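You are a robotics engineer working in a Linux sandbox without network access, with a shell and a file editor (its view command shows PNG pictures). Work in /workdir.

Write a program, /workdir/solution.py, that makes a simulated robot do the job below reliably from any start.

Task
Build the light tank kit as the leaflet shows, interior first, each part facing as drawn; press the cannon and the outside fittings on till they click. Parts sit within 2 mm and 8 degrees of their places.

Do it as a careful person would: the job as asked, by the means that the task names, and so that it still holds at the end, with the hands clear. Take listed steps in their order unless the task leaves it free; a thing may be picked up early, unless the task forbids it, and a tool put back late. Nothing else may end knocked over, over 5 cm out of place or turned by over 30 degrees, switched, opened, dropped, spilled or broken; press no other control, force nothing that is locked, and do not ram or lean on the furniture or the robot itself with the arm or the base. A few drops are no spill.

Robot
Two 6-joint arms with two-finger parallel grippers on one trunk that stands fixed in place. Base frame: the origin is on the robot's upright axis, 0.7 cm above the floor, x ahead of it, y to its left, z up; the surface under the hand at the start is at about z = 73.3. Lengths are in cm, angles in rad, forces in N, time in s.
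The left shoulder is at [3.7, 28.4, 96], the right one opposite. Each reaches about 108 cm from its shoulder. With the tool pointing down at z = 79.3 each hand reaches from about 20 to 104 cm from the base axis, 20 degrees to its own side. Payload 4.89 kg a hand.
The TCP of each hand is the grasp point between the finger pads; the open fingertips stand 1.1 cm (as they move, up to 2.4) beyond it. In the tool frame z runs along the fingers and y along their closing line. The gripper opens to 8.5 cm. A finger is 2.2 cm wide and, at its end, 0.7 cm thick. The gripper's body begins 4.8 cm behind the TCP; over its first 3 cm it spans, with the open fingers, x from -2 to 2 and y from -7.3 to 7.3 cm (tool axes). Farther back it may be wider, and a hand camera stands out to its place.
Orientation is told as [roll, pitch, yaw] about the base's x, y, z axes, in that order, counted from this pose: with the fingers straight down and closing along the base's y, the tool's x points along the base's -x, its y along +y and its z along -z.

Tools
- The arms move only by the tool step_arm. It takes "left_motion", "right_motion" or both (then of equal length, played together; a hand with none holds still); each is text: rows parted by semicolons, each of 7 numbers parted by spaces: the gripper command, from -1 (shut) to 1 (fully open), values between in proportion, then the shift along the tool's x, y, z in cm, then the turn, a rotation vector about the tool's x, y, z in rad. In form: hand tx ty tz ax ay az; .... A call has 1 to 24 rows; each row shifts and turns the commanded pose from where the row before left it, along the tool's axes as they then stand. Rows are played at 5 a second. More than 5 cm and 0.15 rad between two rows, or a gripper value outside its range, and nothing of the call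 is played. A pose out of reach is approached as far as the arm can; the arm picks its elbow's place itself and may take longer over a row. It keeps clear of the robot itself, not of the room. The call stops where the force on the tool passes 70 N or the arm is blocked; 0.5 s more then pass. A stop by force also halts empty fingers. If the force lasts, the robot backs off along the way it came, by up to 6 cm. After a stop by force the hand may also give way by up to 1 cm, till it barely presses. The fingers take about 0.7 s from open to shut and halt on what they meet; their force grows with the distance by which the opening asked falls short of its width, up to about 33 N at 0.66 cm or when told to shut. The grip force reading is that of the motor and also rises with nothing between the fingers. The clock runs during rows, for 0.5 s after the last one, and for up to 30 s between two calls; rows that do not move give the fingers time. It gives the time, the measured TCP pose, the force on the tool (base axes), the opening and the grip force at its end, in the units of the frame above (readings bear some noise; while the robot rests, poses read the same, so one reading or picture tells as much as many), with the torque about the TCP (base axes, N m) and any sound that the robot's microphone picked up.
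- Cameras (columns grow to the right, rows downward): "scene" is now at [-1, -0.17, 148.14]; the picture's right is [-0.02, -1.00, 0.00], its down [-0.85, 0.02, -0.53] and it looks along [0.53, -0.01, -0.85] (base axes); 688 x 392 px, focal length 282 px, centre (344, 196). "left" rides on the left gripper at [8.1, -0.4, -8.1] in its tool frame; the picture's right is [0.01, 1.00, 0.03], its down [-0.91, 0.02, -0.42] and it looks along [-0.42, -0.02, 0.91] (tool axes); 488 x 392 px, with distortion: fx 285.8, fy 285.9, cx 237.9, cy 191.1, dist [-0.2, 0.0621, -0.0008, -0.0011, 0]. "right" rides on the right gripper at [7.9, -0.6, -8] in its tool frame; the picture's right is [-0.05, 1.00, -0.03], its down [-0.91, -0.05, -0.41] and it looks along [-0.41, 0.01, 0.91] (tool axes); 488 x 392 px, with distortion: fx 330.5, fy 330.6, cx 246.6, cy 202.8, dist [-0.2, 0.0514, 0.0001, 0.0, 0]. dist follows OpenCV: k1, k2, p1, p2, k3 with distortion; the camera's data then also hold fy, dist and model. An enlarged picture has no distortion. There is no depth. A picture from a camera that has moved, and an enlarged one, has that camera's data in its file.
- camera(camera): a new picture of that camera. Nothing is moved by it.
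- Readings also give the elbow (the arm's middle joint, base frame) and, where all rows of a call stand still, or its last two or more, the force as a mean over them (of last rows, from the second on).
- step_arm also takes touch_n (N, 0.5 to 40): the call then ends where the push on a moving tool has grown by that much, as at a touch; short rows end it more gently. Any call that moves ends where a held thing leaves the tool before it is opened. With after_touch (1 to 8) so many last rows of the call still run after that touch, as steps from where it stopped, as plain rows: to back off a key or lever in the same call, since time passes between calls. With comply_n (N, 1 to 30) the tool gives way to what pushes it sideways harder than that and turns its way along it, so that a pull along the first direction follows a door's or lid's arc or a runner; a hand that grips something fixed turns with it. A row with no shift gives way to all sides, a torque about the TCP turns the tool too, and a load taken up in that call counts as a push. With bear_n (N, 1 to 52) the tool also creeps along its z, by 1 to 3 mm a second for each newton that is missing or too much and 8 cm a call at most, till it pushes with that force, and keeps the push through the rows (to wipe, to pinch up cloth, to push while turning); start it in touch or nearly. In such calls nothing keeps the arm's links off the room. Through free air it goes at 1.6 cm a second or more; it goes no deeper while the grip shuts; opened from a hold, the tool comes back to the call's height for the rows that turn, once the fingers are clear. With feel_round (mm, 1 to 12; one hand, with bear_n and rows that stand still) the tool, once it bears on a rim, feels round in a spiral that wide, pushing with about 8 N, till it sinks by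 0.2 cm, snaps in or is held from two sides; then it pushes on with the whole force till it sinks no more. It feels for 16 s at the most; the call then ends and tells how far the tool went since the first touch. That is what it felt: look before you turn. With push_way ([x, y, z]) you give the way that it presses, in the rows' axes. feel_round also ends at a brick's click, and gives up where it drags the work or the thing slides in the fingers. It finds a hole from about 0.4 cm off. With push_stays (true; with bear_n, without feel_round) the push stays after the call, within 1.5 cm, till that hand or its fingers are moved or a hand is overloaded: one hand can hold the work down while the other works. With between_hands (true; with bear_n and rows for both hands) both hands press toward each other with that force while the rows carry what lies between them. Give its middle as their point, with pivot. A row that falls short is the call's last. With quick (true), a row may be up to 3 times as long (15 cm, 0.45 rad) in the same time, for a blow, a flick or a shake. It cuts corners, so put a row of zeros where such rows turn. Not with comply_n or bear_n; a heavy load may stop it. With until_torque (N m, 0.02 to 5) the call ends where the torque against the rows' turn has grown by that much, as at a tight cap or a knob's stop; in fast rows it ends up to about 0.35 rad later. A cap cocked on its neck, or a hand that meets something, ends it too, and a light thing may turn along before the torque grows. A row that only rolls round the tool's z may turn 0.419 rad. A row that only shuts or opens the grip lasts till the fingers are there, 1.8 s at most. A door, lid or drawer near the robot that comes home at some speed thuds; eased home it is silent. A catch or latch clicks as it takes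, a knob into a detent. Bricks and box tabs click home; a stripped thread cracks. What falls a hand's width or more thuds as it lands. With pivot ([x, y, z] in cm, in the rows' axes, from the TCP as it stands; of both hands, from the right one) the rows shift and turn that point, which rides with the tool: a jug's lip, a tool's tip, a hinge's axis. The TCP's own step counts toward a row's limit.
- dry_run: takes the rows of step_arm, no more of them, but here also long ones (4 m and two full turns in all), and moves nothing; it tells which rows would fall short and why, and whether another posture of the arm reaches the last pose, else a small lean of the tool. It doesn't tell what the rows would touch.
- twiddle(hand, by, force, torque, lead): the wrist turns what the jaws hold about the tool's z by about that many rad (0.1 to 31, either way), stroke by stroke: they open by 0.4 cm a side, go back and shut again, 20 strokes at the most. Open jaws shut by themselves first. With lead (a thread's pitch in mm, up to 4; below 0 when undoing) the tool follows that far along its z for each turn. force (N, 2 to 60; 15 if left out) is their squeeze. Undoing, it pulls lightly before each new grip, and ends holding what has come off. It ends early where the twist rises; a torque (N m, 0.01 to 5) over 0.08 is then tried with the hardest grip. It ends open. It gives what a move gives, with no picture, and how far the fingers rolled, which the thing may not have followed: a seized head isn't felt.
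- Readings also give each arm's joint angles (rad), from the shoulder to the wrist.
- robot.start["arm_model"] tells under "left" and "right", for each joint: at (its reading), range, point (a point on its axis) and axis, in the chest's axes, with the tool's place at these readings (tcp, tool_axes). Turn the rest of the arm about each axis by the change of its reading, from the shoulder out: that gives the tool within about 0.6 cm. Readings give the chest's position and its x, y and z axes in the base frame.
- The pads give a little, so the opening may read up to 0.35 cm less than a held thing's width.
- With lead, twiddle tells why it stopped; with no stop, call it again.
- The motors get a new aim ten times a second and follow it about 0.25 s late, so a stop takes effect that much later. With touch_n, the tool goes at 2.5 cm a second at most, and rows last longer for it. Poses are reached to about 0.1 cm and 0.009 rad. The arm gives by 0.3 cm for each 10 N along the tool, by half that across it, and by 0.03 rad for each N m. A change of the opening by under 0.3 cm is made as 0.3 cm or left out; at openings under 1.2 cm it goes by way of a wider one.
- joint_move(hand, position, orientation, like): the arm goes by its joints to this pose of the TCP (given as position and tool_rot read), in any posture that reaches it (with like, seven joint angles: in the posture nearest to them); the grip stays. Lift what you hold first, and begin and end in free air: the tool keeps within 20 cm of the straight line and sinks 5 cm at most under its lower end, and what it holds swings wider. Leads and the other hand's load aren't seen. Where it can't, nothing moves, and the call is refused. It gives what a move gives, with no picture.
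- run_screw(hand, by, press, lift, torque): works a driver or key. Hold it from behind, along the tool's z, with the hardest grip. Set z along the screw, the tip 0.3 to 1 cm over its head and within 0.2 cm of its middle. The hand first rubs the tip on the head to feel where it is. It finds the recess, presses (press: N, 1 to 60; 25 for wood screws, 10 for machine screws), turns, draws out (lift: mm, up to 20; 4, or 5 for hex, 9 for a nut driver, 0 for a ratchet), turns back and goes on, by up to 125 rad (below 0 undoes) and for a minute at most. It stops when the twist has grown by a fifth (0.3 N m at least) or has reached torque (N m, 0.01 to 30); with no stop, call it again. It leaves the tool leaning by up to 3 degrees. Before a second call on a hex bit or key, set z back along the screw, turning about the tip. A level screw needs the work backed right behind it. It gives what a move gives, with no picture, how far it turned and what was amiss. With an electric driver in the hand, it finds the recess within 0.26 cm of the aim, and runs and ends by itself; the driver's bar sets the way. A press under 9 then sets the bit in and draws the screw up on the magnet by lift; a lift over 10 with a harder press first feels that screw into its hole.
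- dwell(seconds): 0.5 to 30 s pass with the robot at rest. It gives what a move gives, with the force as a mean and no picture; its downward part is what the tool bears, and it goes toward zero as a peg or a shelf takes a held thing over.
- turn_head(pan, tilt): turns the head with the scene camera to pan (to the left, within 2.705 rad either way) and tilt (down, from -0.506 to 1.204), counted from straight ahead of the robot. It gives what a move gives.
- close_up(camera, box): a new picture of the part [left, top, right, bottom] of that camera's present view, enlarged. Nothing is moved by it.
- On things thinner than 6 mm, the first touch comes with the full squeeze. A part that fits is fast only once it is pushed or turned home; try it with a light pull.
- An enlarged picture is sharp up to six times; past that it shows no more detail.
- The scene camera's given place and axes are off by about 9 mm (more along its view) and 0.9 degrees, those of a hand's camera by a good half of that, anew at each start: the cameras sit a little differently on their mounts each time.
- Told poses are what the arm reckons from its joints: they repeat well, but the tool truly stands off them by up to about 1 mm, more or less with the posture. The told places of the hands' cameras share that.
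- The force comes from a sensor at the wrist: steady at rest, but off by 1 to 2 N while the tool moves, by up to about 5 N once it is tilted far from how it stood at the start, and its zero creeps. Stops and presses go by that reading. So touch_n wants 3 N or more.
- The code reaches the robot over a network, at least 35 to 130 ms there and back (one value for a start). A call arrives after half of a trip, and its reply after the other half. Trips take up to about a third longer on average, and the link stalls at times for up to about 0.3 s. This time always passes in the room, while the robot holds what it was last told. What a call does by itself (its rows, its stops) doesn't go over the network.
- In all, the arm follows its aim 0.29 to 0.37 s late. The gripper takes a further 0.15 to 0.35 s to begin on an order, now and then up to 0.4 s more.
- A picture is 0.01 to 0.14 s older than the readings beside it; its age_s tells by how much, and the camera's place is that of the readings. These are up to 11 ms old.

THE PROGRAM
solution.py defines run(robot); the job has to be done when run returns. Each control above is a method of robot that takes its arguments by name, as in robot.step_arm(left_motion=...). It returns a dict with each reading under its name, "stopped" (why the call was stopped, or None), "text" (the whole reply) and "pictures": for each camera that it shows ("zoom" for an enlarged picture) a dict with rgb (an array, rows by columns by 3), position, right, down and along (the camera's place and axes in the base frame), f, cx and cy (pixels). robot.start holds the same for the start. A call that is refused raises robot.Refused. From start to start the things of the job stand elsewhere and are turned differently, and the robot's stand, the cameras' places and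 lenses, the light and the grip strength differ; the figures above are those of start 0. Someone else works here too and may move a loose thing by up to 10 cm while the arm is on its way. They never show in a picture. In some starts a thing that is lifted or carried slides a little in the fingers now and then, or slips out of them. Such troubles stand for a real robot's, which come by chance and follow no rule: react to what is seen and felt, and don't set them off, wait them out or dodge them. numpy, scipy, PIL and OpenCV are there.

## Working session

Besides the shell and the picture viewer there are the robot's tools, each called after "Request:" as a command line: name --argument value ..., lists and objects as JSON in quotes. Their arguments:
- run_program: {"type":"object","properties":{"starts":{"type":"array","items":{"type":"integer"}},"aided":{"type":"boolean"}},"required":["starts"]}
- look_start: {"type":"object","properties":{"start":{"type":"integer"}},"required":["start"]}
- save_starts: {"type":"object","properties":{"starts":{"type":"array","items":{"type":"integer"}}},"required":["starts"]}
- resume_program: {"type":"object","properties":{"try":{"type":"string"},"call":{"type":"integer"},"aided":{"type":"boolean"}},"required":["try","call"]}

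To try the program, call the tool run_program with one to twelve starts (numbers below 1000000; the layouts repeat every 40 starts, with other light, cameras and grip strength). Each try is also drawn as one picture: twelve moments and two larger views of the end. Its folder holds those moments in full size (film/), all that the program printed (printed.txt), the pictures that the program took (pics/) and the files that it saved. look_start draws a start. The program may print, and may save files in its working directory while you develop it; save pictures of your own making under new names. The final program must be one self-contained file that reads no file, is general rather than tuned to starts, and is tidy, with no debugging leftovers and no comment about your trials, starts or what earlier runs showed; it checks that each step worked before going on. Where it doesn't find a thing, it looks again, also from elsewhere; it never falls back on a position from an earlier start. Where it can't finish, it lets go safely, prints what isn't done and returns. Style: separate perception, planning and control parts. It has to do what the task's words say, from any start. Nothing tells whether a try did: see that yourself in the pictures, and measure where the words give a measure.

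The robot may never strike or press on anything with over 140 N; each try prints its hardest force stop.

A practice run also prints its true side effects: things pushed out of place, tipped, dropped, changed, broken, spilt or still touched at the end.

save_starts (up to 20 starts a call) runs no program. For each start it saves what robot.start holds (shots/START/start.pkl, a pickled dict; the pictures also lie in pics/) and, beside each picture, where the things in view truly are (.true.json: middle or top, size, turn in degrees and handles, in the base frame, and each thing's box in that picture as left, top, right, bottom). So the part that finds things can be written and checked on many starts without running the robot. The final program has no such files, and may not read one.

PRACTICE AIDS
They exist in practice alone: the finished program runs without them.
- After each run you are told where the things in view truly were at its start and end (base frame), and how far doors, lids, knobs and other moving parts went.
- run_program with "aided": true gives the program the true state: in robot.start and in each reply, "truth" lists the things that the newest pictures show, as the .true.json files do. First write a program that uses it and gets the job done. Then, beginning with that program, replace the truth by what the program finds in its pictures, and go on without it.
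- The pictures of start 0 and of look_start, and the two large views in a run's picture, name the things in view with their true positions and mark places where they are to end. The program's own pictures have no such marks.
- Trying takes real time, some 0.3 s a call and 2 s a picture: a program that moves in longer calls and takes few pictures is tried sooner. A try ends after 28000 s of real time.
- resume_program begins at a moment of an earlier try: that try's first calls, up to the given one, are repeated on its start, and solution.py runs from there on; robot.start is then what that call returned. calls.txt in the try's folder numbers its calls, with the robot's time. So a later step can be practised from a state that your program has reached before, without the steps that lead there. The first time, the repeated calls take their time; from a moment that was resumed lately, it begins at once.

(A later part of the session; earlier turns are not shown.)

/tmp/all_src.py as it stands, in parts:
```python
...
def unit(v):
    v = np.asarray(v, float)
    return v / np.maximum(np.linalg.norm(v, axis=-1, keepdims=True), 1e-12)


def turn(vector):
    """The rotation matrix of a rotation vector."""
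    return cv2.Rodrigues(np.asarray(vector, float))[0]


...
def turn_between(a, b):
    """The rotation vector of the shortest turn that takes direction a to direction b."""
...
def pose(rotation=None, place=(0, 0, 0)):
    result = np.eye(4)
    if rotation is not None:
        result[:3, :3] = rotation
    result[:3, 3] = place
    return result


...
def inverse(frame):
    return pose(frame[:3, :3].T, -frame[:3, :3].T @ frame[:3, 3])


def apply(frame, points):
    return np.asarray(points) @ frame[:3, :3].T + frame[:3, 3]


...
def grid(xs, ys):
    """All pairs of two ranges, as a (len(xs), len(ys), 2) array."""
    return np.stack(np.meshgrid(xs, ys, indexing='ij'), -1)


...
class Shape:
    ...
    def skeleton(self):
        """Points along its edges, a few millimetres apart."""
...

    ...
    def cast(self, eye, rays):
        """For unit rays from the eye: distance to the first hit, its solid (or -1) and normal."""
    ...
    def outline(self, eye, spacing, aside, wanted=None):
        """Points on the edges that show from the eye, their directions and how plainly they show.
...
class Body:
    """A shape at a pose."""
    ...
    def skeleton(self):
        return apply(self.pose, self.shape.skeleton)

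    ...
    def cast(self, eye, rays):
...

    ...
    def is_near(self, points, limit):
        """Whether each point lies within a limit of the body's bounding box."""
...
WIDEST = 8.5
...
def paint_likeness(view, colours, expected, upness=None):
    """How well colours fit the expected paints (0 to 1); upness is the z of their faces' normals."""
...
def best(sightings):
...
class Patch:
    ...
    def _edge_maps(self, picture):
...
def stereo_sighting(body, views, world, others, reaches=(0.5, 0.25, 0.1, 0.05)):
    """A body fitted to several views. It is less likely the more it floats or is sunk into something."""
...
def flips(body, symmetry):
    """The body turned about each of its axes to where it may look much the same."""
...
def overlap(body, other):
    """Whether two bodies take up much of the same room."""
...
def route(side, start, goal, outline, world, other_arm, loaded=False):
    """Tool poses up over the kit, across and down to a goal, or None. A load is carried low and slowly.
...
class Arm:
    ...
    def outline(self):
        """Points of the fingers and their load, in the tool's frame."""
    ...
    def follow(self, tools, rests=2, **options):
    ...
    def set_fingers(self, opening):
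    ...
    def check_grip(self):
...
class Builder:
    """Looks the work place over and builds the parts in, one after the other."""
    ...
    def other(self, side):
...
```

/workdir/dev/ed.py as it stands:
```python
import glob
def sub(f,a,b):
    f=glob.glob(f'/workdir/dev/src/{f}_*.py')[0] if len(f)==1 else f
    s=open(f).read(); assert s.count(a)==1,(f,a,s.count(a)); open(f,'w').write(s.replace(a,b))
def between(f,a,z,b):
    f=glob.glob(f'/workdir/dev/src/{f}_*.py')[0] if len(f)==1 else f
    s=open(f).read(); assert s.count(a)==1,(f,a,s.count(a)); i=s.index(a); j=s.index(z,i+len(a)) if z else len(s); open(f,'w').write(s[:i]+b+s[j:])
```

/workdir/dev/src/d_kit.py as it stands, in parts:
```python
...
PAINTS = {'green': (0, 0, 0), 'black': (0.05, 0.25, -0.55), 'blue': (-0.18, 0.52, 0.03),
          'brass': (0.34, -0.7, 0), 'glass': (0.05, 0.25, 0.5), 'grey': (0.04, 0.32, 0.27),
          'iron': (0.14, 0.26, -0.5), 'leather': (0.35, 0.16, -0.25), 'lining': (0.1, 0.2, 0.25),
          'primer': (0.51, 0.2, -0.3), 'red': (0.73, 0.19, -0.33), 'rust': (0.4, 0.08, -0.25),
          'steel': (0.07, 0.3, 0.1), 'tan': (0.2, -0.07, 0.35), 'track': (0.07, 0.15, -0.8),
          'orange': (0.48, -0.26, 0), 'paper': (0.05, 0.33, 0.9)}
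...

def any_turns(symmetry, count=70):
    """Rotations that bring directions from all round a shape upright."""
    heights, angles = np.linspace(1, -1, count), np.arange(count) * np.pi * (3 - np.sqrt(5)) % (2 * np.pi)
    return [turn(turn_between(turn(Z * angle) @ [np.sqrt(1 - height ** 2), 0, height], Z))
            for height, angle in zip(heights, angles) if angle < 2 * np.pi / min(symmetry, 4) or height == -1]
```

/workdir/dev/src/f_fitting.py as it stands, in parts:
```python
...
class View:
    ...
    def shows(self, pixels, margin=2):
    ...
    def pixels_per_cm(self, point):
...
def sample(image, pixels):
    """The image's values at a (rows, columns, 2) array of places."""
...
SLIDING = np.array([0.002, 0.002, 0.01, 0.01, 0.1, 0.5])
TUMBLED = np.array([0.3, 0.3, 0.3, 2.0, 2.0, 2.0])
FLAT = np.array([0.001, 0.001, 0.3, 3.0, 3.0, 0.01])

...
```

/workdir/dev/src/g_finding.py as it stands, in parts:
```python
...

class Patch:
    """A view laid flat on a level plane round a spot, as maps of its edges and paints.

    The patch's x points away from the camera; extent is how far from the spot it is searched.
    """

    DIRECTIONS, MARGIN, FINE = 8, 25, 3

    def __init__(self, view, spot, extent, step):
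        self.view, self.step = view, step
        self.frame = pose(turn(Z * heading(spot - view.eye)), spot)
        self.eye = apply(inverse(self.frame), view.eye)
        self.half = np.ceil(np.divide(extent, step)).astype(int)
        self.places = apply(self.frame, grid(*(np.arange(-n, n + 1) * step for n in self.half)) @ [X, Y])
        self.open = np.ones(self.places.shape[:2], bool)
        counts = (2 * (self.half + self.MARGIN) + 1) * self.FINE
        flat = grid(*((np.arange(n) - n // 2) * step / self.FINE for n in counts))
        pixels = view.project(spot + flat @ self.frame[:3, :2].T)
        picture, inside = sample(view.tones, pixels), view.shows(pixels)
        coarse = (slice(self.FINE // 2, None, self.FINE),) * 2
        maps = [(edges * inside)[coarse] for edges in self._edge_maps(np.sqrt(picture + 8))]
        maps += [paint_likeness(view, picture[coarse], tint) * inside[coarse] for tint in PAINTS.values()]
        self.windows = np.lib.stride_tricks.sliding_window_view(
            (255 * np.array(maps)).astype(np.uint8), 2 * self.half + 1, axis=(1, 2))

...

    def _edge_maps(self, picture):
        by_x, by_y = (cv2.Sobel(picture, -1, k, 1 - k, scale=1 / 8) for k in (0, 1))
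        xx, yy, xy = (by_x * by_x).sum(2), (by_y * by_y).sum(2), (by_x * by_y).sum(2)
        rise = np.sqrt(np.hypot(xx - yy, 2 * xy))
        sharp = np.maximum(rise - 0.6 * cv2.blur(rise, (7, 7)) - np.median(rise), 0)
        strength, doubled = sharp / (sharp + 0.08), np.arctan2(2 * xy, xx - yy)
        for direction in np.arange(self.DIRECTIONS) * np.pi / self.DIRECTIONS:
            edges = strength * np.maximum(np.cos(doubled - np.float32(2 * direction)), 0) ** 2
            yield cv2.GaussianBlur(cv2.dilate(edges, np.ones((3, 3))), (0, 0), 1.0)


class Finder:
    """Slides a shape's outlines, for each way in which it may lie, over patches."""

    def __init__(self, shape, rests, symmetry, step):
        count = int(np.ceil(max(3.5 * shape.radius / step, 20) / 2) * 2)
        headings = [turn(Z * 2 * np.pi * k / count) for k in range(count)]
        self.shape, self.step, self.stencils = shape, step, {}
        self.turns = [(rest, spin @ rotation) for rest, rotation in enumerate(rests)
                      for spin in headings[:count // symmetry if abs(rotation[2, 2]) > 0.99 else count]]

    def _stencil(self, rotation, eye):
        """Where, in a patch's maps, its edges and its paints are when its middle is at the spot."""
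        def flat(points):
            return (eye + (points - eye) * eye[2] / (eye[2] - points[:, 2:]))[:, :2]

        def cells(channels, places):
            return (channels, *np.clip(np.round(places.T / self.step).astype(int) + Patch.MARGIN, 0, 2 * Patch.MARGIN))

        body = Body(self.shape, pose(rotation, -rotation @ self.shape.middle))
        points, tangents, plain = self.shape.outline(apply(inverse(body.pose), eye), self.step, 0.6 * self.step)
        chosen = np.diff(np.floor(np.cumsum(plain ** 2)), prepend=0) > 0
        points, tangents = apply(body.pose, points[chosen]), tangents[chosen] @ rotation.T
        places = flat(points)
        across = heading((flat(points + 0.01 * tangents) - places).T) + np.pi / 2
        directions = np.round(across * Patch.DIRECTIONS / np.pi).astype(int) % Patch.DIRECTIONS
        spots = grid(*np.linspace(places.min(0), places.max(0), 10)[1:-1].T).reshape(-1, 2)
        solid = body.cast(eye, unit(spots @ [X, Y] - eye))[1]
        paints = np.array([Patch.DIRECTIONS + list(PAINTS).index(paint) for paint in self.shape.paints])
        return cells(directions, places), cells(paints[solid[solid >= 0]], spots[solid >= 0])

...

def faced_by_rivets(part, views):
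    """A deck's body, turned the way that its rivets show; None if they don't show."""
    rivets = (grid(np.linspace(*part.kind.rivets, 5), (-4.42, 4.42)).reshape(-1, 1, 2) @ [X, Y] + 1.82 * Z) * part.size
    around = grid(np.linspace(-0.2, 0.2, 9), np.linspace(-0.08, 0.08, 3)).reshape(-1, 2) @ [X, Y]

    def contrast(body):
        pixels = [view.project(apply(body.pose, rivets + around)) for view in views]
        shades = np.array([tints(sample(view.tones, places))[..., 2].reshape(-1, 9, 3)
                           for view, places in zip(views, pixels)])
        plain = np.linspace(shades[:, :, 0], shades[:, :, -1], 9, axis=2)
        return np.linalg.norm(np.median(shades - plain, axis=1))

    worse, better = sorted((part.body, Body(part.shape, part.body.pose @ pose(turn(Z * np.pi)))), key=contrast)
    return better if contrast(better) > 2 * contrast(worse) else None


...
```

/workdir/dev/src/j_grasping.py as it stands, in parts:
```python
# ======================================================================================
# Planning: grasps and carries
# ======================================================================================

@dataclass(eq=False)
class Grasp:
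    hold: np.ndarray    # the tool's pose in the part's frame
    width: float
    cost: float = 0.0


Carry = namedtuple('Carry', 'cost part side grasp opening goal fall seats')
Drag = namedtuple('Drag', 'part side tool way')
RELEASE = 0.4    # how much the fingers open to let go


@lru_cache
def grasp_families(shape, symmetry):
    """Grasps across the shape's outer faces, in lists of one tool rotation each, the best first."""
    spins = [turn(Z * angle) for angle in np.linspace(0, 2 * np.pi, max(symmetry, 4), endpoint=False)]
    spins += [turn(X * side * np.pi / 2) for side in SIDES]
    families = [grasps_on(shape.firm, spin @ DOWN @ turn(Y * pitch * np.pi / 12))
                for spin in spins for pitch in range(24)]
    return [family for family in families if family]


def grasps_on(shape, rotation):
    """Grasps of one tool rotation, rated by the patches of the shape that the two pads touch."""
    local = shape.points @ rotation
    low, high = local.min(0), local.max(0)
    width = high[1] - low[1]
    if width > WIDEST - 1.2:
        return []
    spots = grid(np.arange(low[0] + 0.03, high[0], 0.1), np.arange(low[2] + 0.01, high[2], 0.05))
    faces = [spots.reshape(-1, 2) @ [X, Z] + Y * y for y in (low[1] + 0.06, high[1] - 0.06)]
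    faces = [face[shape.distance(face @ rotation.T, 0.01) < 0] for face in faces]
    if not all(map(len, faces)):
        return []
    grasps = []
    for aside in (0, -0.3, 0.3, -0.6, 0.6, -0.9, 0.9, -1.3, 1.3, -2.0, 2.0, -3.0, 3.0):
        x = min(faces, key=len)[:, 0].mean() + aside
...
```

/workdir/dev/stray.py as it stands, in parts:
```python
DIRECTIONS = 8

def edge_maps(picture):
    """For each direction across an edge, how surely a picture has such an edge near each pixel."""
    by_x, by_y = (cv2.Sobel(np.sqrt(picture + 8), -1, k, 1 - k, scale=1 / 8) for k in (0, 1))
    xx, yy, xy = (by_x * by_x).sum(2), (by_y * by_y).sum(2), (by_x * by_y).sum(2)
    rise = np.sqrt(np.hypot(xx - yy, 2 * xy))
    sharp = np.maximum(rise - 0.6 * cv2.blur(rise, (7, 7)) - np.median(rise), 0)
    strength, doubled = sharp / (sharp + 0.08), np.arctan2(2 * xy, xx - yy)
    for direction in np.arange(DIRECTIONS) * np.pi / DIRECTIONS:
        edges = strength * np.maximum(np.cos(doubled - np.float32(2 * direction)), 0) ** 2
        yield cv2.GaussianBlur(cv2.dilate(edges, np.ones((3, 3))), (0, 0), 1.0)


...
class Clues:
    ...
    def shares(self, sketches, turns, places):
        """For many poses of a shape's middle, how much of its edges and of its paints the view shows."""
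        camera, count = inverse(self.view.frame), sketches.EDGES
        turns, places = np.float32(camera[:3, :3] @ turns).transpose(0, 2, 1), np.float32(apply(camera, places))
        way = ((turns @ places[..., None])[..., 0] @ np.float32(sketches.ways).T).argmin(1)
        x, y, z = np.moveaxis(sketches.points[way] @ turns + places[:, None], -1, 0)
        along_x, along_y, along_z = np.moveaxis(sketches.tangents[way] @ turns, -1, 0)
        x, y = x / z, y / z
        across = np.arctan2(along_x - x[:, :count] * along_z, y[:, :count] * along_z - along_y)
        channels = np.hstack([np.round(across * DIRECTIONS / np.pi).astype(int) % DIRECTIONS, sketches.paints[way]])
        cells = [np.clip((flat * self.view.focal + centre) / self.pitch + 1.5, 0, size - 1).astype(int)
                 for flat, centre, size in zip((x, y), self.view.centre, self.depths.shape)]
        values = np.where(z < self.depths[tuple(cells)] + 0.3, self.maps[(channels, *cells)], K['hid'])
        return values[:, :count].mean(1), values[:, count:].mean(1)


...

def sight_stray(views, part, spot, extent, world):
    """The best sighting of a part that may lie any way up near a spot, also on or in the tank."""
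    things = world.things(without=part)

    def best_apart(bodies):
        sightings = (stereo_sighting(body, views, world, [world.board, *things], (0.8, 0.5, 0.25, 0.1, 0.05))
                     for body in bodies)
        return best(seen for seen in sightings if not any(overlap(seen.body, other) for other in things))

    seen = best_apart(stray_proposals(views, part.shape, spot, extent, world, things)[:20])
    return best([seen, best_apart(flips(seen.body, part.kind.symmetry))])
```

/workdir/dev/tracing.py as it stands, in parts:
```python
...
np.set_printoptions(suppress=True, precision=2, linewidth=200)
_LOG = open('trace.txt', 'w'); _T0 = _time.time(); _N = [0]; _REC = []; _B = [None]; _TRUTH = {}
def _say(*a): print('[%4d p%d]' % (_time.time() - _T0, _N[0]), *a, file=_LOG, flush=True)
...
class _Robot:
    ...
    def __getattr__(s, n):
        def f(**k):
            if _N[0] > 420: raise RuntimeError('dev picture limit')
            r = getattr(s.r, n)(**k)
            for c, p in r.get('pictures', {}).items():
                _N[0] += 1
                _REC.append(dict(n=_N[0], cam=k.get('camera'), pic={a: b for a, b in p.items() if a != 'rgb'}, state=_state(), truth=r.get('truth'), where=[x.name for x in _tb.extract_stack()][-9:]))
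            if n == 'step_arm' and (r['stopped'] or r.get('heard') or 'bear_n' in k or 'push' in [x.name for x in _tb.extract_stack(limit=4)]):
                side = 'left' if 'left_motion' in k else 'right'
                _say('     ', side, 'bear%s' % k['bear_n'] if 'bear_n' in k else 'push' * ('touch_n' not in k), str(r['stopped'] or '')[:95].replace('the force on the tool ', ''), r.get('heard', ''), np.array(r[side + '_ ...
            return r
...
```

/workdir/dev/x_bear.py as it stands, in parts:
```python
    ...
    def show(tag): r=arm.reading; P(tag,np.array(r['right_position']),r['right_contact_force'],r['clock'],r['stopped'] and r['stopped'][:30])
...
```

View /workdir/dev/v/a.png

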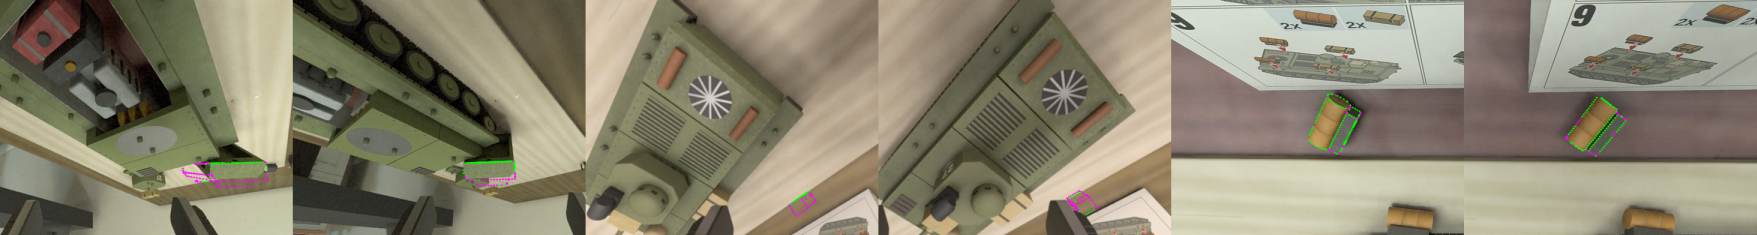

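```bash
cd /workdir/dev && cp -r src bak/src_d && cat > e12.py <<'EOF'
from ed import *
between('g',"\n    def _edge_maps(self, picture):","\n\nclass Finder:","")
sub('g','class Patch:','''DIRECTIONS = 8    # in which edges are told apart


def edge_maps(picture):
    """For each direction across an edge, how surely a picture has such an edge near each pixel."""
    by_x, by_y = (cv2.Sobel(np.sqrt(picture + 8), -1, k, 1 - k, scale=1 / 8) for k in (0, 1))
    xx, yy, xy = (by_x * by_x).sum(2), (by_y * by_y).sum(2), (by_x * by_y).sum(2)
    rise = np.sqrt(np.hypot(xx - yy, 2 * xy))
    sharp = np.maximum(rise - 0.6 * cv2.blur(rise, (7, 7)) - np.median(rise), 0)
    strength, doubled = sharp / (sharp + 0.08), np.arctan2(2 * xy, xx - yy)
    for direction in np.arange(DIRECTIONS) * np.pi / DIRECTIONS:
        edges = strength * np.maximum(np.cos(doubled - np.float32(2 * direction)), 0) ** 2
        yield cv2.GaussianBlur(cv2.dilate(edges, np.ones((3, 3))), (0, 0), 1.0)


def paint_channels(shape):
    """For each of a shape's solids, which map tells of its paint; the edges' maps come first."""
    return np.array([DIRECTIONS + list(PAINTS).index(paint) for paint in shape.paints])


class Patch:''')
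sub('g',"DIRECTIONS, MARGIN, FINE = 8, 25, 3","MARGIN, FINE = 25, 3")
sub('g',"self._edge_maps(np.sqrt(picture + 8))","edge_maps(picture)")
sub('g',"np.round(across * Patch.DIRECTIONS / np.pi).astype(int) % Patch.DIRECTIONS","np.round(across * DIRECTIONS / np.pi).astype(int) % DIRECTIONS")
sub('g',"""        paints = np.array([Patch.DIRECTIONS + list(PAINTS).index(paint) for paint in self.shape.paints])
        return cells(directions, places), cells(paints[solid[solid >= 0]], spots[solid >= 0])""","""        return cells(directions, places), cells(paint_channels(self.shape)[solid[solid >= 0]], spots[solid >= 0])""")
between('g',"def sight_stray(","def faced_by_rivets","")
between('d',"\n\ndef any_turns(",None,"")
sub('f',"TUMBLED = np.array([0.3, 0.3, 0.3, 2.0, 2.0, 2.0])\n","")
open('src/gg_strays.py','w').write('''# ======================================================================================
# Perception: finding a part that has fallen and may lie any way up
# ======================================================================================

class Sketches:
    """A shape as it looks from all round: for each way, some points on its edges and on its faces."""

    WAYS, EDGES, FACES = 200, 40, 20

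    def __init__(self, shape):
        self.ways = np.float32([turn(Z * k * np.pi * (3 - np.sqrt(5))) @ [np.sqrt(1 - height ** 2), 0, height]
                                for k, height in enumerate(np.linspace(1, -1, self.WAYS))])
        points, tangents, paints = zip(*(self._sketch(shape, way) for way in self.ways))
        self.points, self.tangents = np.float32(points - shape.middle), np.float32(tangents)
        self.paints = np.array(paints)

    def _sketch(self, shape, way, distance=25):
        def evenly(weights, count):
            return np.searchsorted(np.cumsum(weights), (np.arange(count) + 0.5) / count * np.sum(weights))

        eye = shape.middle + distance * way
        points, tangents, plain = shape.outline(eye, shape.radius / 20, shape.radius / 15)
        plane = grid(*2 * [np.linspace(-shape.radius, shape.radius, 30)]).reshape(-1, 2)
        rays = unit(plane @ turn(turn_between(Z, way))[:, :2].T - distance * way)
        depth, solid, _ = shape.cast(eye, rays)
        edges, faces = evenly(plain ** 2, self.EDGES), evenly(solid >= 0, self.FACES)
        return (np.vstack([points[edges], eye + rays[faces] * depth[faces, None]]), tangents[edges],
                paint_channels(shape)[solid[faces]])


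class Clues:
    """A view's edges and paints as coarse maps; clutter, and paint where known things are, count for less."""

    def __init__(self, view, pitch, things):
        self.view, self.pitch = view, pitch
        pixels = grid(*(np.arange(-pitch, count + pitch, pitch) for count in view.size))
        picture = sample(cv2.GaussianBlur(view.rgb, (0, 0), 0.4 * pitch), pixels)
        rays = view.rays(pixels.reshape(-1, 2))
        reaches = np.min([body.cast(view.eye, rays)[0] for body in (*things, *view.blockers)], axis=0)
        depths = (reaches * (rays @ view.frame[:3, 2])).reshape(pixels.shape[:2])
        self.depths = np.where(view.shows(pixels, 0), depths, 0)
        maps = [edges - 0.5 * cv2.blur(edges, (13, 13)) for edges in edge_maps(picture)]
        maps += [paint_likeness(view, picture, tint) * (1 - 0.3 * np.isfinite(depths)) for tint in PAINTS.values()]
        self.maps = np.array(maps, np.float32)

    def shares(self, sketches, turns, places):
        """For many turns of a shape and places of its middle, how much of its edges and its paints show."""
        camera, count = inverse(self.view.frame), sketches.EDGES
        turns, places = np.float32(camera[:3, :3] @ turns).transpose(0, 2, 1), np.float32(apply(camera, places))
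        way = ((turns @ places[..., None])[..., 0] @ sketches.ways.T).argmin(1)
        x, y, z = np.moveaxis(sketches.points[way] @ turns + places[:, None], -1, 0)
        along_x, along_y, along_z = np.moveaxis(sketches.tangents[way] @ turns, -1, 0)
        x, y = x / z, y / z
        across = np.arctan2(along_x - x[:, :count] * along_z, y[:, :count] * along_z - along_y)
        channels = np.hstack([np.round(across * DIRECTIONS / np.pi).astype(int) % DIRECTIONS, sketches.paints[way]])
        cells = tuple(np.clip((flat * self.view.focal + centre) / self.pitch + 1.5, 0, size - 1).astype(int)
                      for flat, centre, size in zip((x, y), self.view.centre, self.depths.shape))
        values = np.where(z < self.depths[cells] + 0.3, self.maps[(channels, *cells)], 0.15)
        return values[:, :count].mean(1), values[:, count:].mean(1)


def lowered(shape, turns, places, grounds, cell=0.3):
    """The places of a shape's middle once it is lowered, in each of the turns, onto the grounds."""
    low, high = places.min(0) - shape.radius - 1, places.max(0) + shape.radius + 1
    spots = grid(*(np.arange(a, b, cell) for a, b in zip(low[:2], high[:2]))) @ [X, Y]
    sky = (low + high) / 2 + 1e4 * Z
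    rays = unit(spots.reshape(-1, 3) - sky)
    relief = sky[2] - np.min([body.cast(sky, rays)[0] for body in grounds], axis=0).reshape(spots.shape[:2])
    heights = np.zeros(len(places))
    for point in shape.skeleton[::max(len(shape.skeleton) // 60, 1)] - shape.middle:
        turned = turns @ point
        cells = np.round((places + turned - low)[:, :2] / cell).astype(int)
        heights = np.maximum(heights, relief[tuple(cells.T)] - turned[:, 2])
    return np.column_stack([places[:, :2], heights])


def stray_proposals(views, shape, spot, extent, things, grounds, brood=40):
    """The bodies that fit the views best, bred from a host of random ones that lie on the grounds round a spot."""
    def scores(pitch):
        clues = [Clues(view, pitch * view.pixels_per_cm(spot), things) for view in views]
        batches = [slice(first, first + 2000) for first in range(0, len(turns), 2000)]
        shares = [np.mean([each.shares(sketches, turns[some], places[some]) for each in clues], 0) for some in batches]
        return np.hstack(shares).prod(0)

    random, sketches, cell = np.random.default_rng(0), Sketches(shape), 0.12 + shape.radius / 18
    turns = Rotation.from_quat(random.normal(size=(400_000, 4))).as_matrix()
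    places = lowered(shape, turns, spot + random.uniform(-extent, extent, (len(turns), 3)), grounds)
    order = np.argsort(-scores(cell))
    for count, spread in ((2000, 1), (700, 0.8), (300, 0.6), (150, 0.45), (100, 0.35), (60, 0.25)):
        parents = np.repeat(order[:count], brood)
        changes = random.normal(0, spread, (len(parents), 6))
        changes[::brood] = 0
        turns = Rotation.from_rotvec(0.13 * changes[:, :3]).as_matrix() @ turns[parents]
        places = places[parents] + 1.2 * cell * changes[:, 3:]
        unfooted = (places - lowered(shape, turns, places, grounds))[:, 2]
        broods = (scores(cell * max(spread, 0.5)) / (1 + (unfooted / 5 / cell) ** 4)).reshape(count, brood)
        order = (broods.argmax(1) + brood * np.arange(count))[np.argsort(-broods.max(1))]
    return [Body(shape, pose(turns[k], places[k] - turns[k] @ shape.middle)) for k in order]


def sight_stray(views, part, spot, extent, world):
    """The best sighting of a part that may lie any way up near a spot, also on or in the tank."""
    def best_apart(bodies):
        sightings = (stereo_sighting(body, views, world, [world.board, *things], (0.8, 0.5, 0.25, 0.1, 0.05))
                     for body in bodies)
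        return best(seen for seen in sightings if not any(overlap(seen.body, other) for other in things))

    things, unlike = world.things(without=part), []
    for body in stray_proposals(views, part.shape, spot, extent, things, [world.table, world.board, *things]):
        if all(np.abs(body.points - other.points).max() > 0.4 for other in unlike):
            unlike.append(body)
    seen = best_apart(unlike[:25])
    return best([seen, best_apart(flips(seen.body, part.kind.symmetry))])


''')
EOF
python e12.py; cat build.py; tail -c 200 src/d_kit.py | cat -A | tail -4; tail -c 100 src/f_fitting.py | cat -A | tail -3; sed -i "s/^exec(open('stray.py').read()); K.update.*//" t44.py; ./par.sh t44.py 0 7; cat src/j_grasping.py
```

```text
import sys,glob,re
s=''.join(open(f).read() for f in sorted(glob.glob('/workdir/dev/src/*.py')))
if 'final' in sys.argv: s=''.join(l for l in s.splitlines(True) if not l.rstrip().endswith('# DEV'))
else: s+=open('/workdir/dev/tracing.py').read()+''.join(open(f).read() for f in sys.argv[1:])
compile(s,'solution.py','exec'); open('/workdir/solution.py','w').write(s); print(len(s.splitlines()),'lines')
e=True):$
        if margins[index] > 0.065 and (np.array(downs) @ faces[index, :3]).max() < 0.6:$
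            downs.append(faces[index, :3])$
    return [turn(turn_between(down, -Z)) for down in downs]$
    return unpack(least_squares(misfit, first, ftol=1e-4).x)$
$
$
0 exhaust deck 4 0.57 [65.6 -8.5 79. ] 49 [([65.6, -8.5, 79.1], 49)] 10s []
7 seat 4 0.45 [ 49.2 -12.6  78.8] 77 [([49.2, -12.7, 78.8], 77)] 9s []
# ======================================================================================
# Planning: grasps and carries
# ======================================================================================

@dataclass(eq=False)
class Grasp:
    hold: np.ndarray    # the tool's pose in the part's frame
    width: float
    cost: float = 0.0


Carry = namedtuple('Carry', 'cost part side grasp opening goal fall seats')
Drag = namedtuple('Drag', 'part side tool way')
RELEASE = 0.4    # how much the fingers open to let go


@lru_cache
def grasp_families(shape, symmetry):
    """Grasps across the shape's outer faces, in lists of one tool rotation each, the best first."""
    spins = [turn(Z * angle) for angle in np.linspace(0, 2 * np.pi, max(symmetry, 4), endpoint=False)]
    spins += [turn(X * side * np.pi / 2) for side in SIDES]
    families = [grasps_on(shape.firm, spin @ DOWN @ turn(Y * pitch * np.pi / 12))
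                for spin in spins for pitch in range(24)]
    return [family for family in families if family]


def grasps_on(shape, rotation):
    """Grasps of one tool rotation, rated by the patches of the shape that the two pads touch."""
    local = shape.points @ rotation
    low, high = local.min(0), local.max(0)
    width = high[1] - low[1]
    if width > WIDEST - 1.2:
        return []
    spots = grid(np.arange(low[0] + 0.03, high[0], 0.1), np.arange(low[2] + 0.01, high[2], 0.05))
    faces = [spots.reshape(-1, 2) @ [X, Z] + Y * y for y in (low[1] + 0.06, high[1] - 0.06)]
    faces = [face[shape.distance(face @ rotation.T, 0.01) < 0] for face in faces]
    if not all(map(len, faces)):
        return []
    grasps = []
    for aside in (0, -0.3, 0.3, -0.6, 0.6, -0.9, 0.9, -1.3, 1.3, -2.0, 2.0, -3.0, 3.0):
        x = min(faces, key=len)[:, 0].mean() + aside
        strips = [face[np.abs(face[:, 0] - x) < 1.1] for face in faces]
        if not all(len(strip) and np.ptp(strip[:, 0]) > 0.25 for strip in strips):
            continue
        for bite in (0.39, 0.55, 0.7, 0.85, 1.05, 1.3, 1.6, 2.0):
            tip = max(strip[:, 2].min() for strip in strips) + bite
            patches = [strip[strip[:, 2] < tip] for strip in strips]
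            one, other = (patch.mean(0) for patch in patches)
            if tip < high[2] and np.linalg.norm((one - other)[::2]) < 0.2 * width:
                area, lever = min(map(len, patches)) * 0.1 * 0.05, np.linalg.norm((rotation @ (one + other) / 2)[:2])
                pinch = pose(rotation, rotation @ [x, (low[1] + high[1]) / 2, tip - bite / 2])
                cost = 0.5 / area + 0.25 / bite + 0.6 * lever + 0.3 * abs(aside)
                grasps.append(Grasp(pinch @ shift(Z * (bite / 2 - fingertip(width))), width, cost))
    return sorted(grasps, key=lambda grasp: grasp.cost)


class CarryPlanner:
    """Finds ways to take one part from where it lies to its seat, or to a better place.

    A side and a grasp are given for a part that is held already. A start of None leaves the
    taking out of the plan. A daring plan may take the part with next to no room for the fingers.
    """

    def __init__(self, part, world, hindrances, side=None, grasp=None, daring=False):
        self.part, self.world, self.hindrances, self.margin = part, world, hindrances, 0.02 if daring else 0.14
        self.sides = [side] if side else list(OUTWARD)
        self.things = [world.table, world.board, *world.things(without=part)]
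        self.obstacles = {side: [*world.obstacles(without=part), *hindrances[side]] for side in OUTWARD}
        self.families = [[grasp]] if grasp else grasp_families(part.shape, part.kind.symmetry)
        self.seats, self.rests = world.seatings(part), stable_turns(part.shape)
        self.strain, self.taking, self.stands = map(lru_cache(None), (self._strain, self._taking, self._stands))
        self.dead_ends = set()

    def _has_room(self, body, room):
        """Whether the part can stand so, clear of other things and of the board's edge."""
        ground = self.world.ground(body.points + 0.8 * room * unit(body.points - body.middle))
        return (gap(body.skeleton, self.world.things(without=self.part), room) >= room
                and np.abs(ground - body.bottom).max() < BOARD_THICKNESS / 2)

    def _stands(self, face, place):
        """The part on one of its faces at a place, in those headings in which there is room for it."""
        return [body for body in laid_at(self.part.shape, self.rests[face], place) if self._has_room(body, 1.0)]

    def _strain(self, side, body, grasp):
        return strain(side, body.pose @ grasp.hold, [body, *self.obstacles[side]]) if body else 0.0

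    def _taking(self, start, grasp):
        """The cost of getting the fingers round the part, and the opening for that."""
        if not start:
            return 0.0, None
        tool = start.pose @ grasp.hold
        doubt = sum(1.5 * (tool[:3, 1] @ failed[:3, 1]) ** 8 * np.exp(-np.square(tool - failed)[:3, 3].sum())
                    for failed in self.world.misgrips)
        for spare, cost in ((1.1, 0.0), (0.6, 0.8)) if tip_height(start, grasp) > 0.1 else ():
            room = finger_gap(tool, grasp.width, grasp.width + spare, self.things)
            if room > self.margin:
                return doubt + cost + 3 * (0.35 - room), grasp.width + spare
        return np.inf, None

    def _leaving(self, goal, grasp, pressed):
        """The cost of letting go, and how far the part then has to fall."""
        for fall in (0.0,) if pressed else (0.0, 0.22, 0.45, 0.56):
            if tip_height(goal, grasp) + fall > 0:
                tool = shift(Z * fall) @ goal.pose @ grasp.hold
                room = finger_gap(tool, grasp.width, grasp.width + RELEASE, self.things)
                if room > (0.12 if pressed else 0.03):
                    return 4 * fall + 2 * (0.35 - room), fall
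        return np.inf, None

    def _options(self, start, goals, seats):
        """Ways to carry as (cost without the grasp's, side, grasps, goal), the most promising first."""
        queue = []
        for family, side, goal in itertools.product(self.families, self.sides, goals):
            tilts = [tilt(body.pose @ family[0].hold) for body in (goal, start) if body]
            if max(tilts) < STEEPEST and not (seats and tilts[0] > 0.55):
                skew = 6 * seats * tilts[0]
                queue.append((family[0].cost + skew + 2 * np.dot(tilts, tilts), len(queue), skew, side, family, goal))
        heapq.heapify(queue)
        while queue:
            bound, number, skew, side, family, goal = heapq.heappop(queue)
            if skew is None:
                yield bound - family[0].cost, side, family, goal
            else:
                strains = self.strain(side, start, family[0])
                strains += self.strain(side, goal, family[0]) if strains < np.inf else 0
                heapq.heappush(queue, (family[0].cost + skew + strains, number, None, side, family, goal))

    def _best(self, start, goals, seats, limit=np.inf):
        """The best carry from a start to one of the goals, if it costs less than the limit."""
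        carry = None
        for strains, side, family, goal in self._options(start, goals, seats):
            limit -= 0.04 * bool(carry)
            if strains + family[0].cost >= limit:
                break
            for grasp in itertools.takewhile(lambda grasp: strains + grasp.cost < limit, family):
                taking, opening = self.taking(start, grasp)
                if strains + grasp.cost + taking < limit:
                    leaving, fall = self._leaving(goal, grasp, seats and self.part.kind.clicks)
                    if strains + grasp.cost + taking + leaving < limit:
                        limit = strains + grasp.cost + taking + leaving
                        carry = Carry(limit, self.part, side, grasp, opening, goal, fall, seats)
        return carry

    @cached_property
    def ideal(self):
        return self._best(None, self.seats, True)

    def can_take(self, body):
        return bool(self._best(body, [body], False))

    def to_seat(self, start, allowance=2.5):
        """A carry to the seat that costs at most an allowance more than the ideal one."""
        return self.ideal and self._best(start, self.seats, True, self.ideal.cost + allowance)

    def to_any_place(self):
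        places = free_places(self.world, self.part, self.world.tank.middle)
        return self._best(None, [goal for face in range(len(self.rests)) for place in places[:5]
                                 for goal in self.stands(face, place)], False)

    def _staging(self, start, faces, places, onward):
        """A carry onto one of the faces at one of the places, from where the onward planner finds a way."""
        for face, place in itertools.product(faces, places):
            while carry := self._best(start, [goal for goal in self.stands(face, place)
                                              if (goal, onward) not in self.dead_ends], False):
                if onward(carry.goal):
                    return carry
                self.dead_ends.add((carry.goal, onward))
        return None

    def to_better_place(self, away_from=None):
        """A carry that stands the part where it can be taken to its seat, or a step toward that.

        A part that can't be stood upright at once is first laid on another face, and if that
        can't be done either, it is first turned round as it lies.
        """
        body, faces = self.part.body, range(len(self.rests))
        if not self.ideal or not self.can_take(body):
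            return None
        places = free_places(self.world, self.part, body.middle, away_from)
        as_it_lies = max(faces, key=lambda face: self.rests[face][2] @ body.pose[2, :3])

        def to_upright(start, count=3):
            return self._staging(start, [0], places[:count], self.to_seat)

        def to_other_face(start, count=2):
            return self._staging(start, faces, places[:count], to_upright)

        return (to_upright(body, len(places)) or to_other_face(body, len(places))
                or self._staging(body, [as_it_lies], places[:2], to_other_face))

    def drag(self):
        """A pull by its top that brings a part that can't be taken to where it can, or None."""
        body = self.part.body
        if self.can_take(body):
            return None
        touches = touching_poses(self.part, apply(body.pose, body.shape.centre_of_mass), self.world, self.hindrances)
        for length, angle in itertools.product((3, 5, 8, 12), np.arange(16) * np.pi / 8):
            way = turn(Z * angle) @ X * length
            steps = [shift(step) for step in beads(0 * way, way, 1.0)]
            if all(self._has_room(body.moved(step), 0.4) for step in steps[1:]) \
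                    and self.world.table.is_near(body.points + way, np.array([-2, -2, 20])).all() \
                    and all(self.can_take(body.moved(step)) for step in steps[-2:]):
                for side, tool in touches:
                    if all(finger_gap(step @ tool, 0, 0, self.things) > 0.3
                           and strain(side, step @ tool, self.obstacles[side]) < np.inf for step in steps):
                        return Drag(self.part, side, tool, way)
        return None


def tip_height(body, grasp):
    """How far the fingertips stay over the lowest point of the body that they hold."""
    tips = [(side * 1.1, 0, fingertip(grasp.width)) for side in SIDES]
    return apply(body.pose @ grasp.hold, tips)[:, 2].min() - body.bottom


def laid_at(shape, rest, place):
    """The shape, resting in a given way, at a place and in each of eight headings."""
    foot = np.r_[(rest @ shape.middle)[:2], (shape.points @ rest[2]).min()]
    return [Body(shape, pose(turn(Z * k * np.pi / 4), place) @ pose(rest, -foot)) for k in range(8)]


def free_places(world, part, near, away_from=None, count=10):
    """Roomy places on the board or the table for a part, the handiest first."""
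    def off_the_edge(rim):
        return world.board.is_near(spots, np.array([-rim, -rim, 5])) | ~world.board.is_near(spots, rim + 3)

    table, radius = world.table, part.shape.radius
    spots = grid(*(np.arange(low, high, 1.0) for low, high in zip(table.shape.low[:2], table.shape.high[:2])))
    spots = apply(table.pose, spots.reshape(-1, 2) @ [X, Y])
    spots = spots[table.is_near(spots, np.array([-radius - 3.5, -radius - 3.5, 5])) & off_the_edge(0.55 * radius + 1)]
    if away_from:
        spots = spots[~away_from.is_near(spots, radius + 10)]
    spots[:, 2] = world.ground(spots)
    room = np.min([thing.distance(spots + Z * height, radius + 4)
                   for thing in world.things(without=part) for height in (0.6, 1.5, 4.0)], axis=0)
    handy = (world.tank.middle + [50, 0, world.level]) / 2
    cost = (0.1 * np.linalg.norm(spots - handy, axis=1) + 0.04 * np.linalg.norm(spots - near, axis=1)
            - room - off_the_edge(radius + 1))
    spots, places = spots[np.argsort(cost)][room[np.argsort(cost)] > 0.6 * radius + 1], []
    while len(spots) and len(places) < count:
        tool = pose(DOWN, spots[0] + 3 * Z)
        in_reach = any(strain(side, tool, [world.leaflet, *world.fixtures()]) < np.inf for side in OUTWARD)
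        places += [tuple(spots[0])] * in_reach
        spots = spots[np.linalg.norm(spots - spots[0], axis=1) > (6 if in_reach else 2)]
    return places


def next_move(part, world, hindrances):
    """The next step toward building a part in: a carry of it or of a part in its way, or a drag."""
    others = [other for other in world.parts if other.body and other is not part]
    others.sort(key=lambda other: gap(part.body.points, [other.body], 30))

    def carry_without(count, daring):
        emptier = replace(world, parts=[other for other in world.parts if other not in others[:count]])
        planner = CarryPlanner(part, emptier, hindrances, daring=daring)
        return planner.to_seat(part.body, 2.5 + part.moves) or planner.to_better_place()

    def carry_or_clearing(daring):
        carry = carry_without(0, daring)
        if carry or not others or not carry_without(len(others), daring):
            return carry
        count = next(count for count in itertools.count(1) if carry_without(count, daring))
        clearings = (CarryPlanner(other, world, hindrances, daring=daring).to_better_place(part.body)
                     for other in reversed(others[:count]))
        return next(filter(None, clearings), None)

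    return carry_or_clearing(False) or CarryPlanner(part, world, hindrances).drag() or carry_or_clearing(True)
```

```bash
cd /workdir/dev && printf '\n\n' >> src/d_kit.py && sed -i 's/len(f)==1/len(f)<3/' ed.py && sed -i 's/if _N\[0\] > 420:/if _N[0] > _LIM[0]:/; s/_TRUTH = {}/_LIM = [200]/; s/lambda r, w, p: _say(.BUILT., p.kind.name))/lambda r, w, p: (_say("BUILT", p.kind.name), _LIM.__setitem__(0, _N[0] + 110)))/' tracing.py && grep -c _LIM tracing.py && cat > x_drop.py <<'EOF'


_old_travel = Builder.travel; _DROPPED = set(); _RNG = []
def _travel(self, arm, goal, opening=None):
    if not _RNG: _RNG.append(np.random.default_rng(int(abs(self.world.tank.pose[0, 3]) * 1000)))
    if arm.part and arm.part not in _DROPPED and _tb.extract_stack(limit=2)[0].name == 'seat':
        _DROPPED.add(arm.part)
        tools = route(arm.side, arm.tool, goal, arm.outline, self.world, self.other(arm.side).bodies, True)
        if tools and _RNG[0].random() < 0.55:
            r = 0.7 * arm.part.shape.radius
            near = [k for k, t in enumerate(tools) if self.world.tank.is_near(t[:3, 3], np.array([r, r, 50]))]
            k = int(_RNG[0].choice(near)) + 1
            arm.follow(tools[:max(k - 2, 1)], rests=0)
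            arm.asked_opening = min(arm.opening + 1, WIDEST)
            arm.follow(tools[max(k - 2, 1):k + 1], rests=1)
            arm.set_fingers(0); _say('FORCED DROP'); arm.check_grip()
    _old_travel(self, arm, goal, opening)
Builder.travel = _travel
EOF
python build.py x_drop.py
```

```text
3
2624 lines
```

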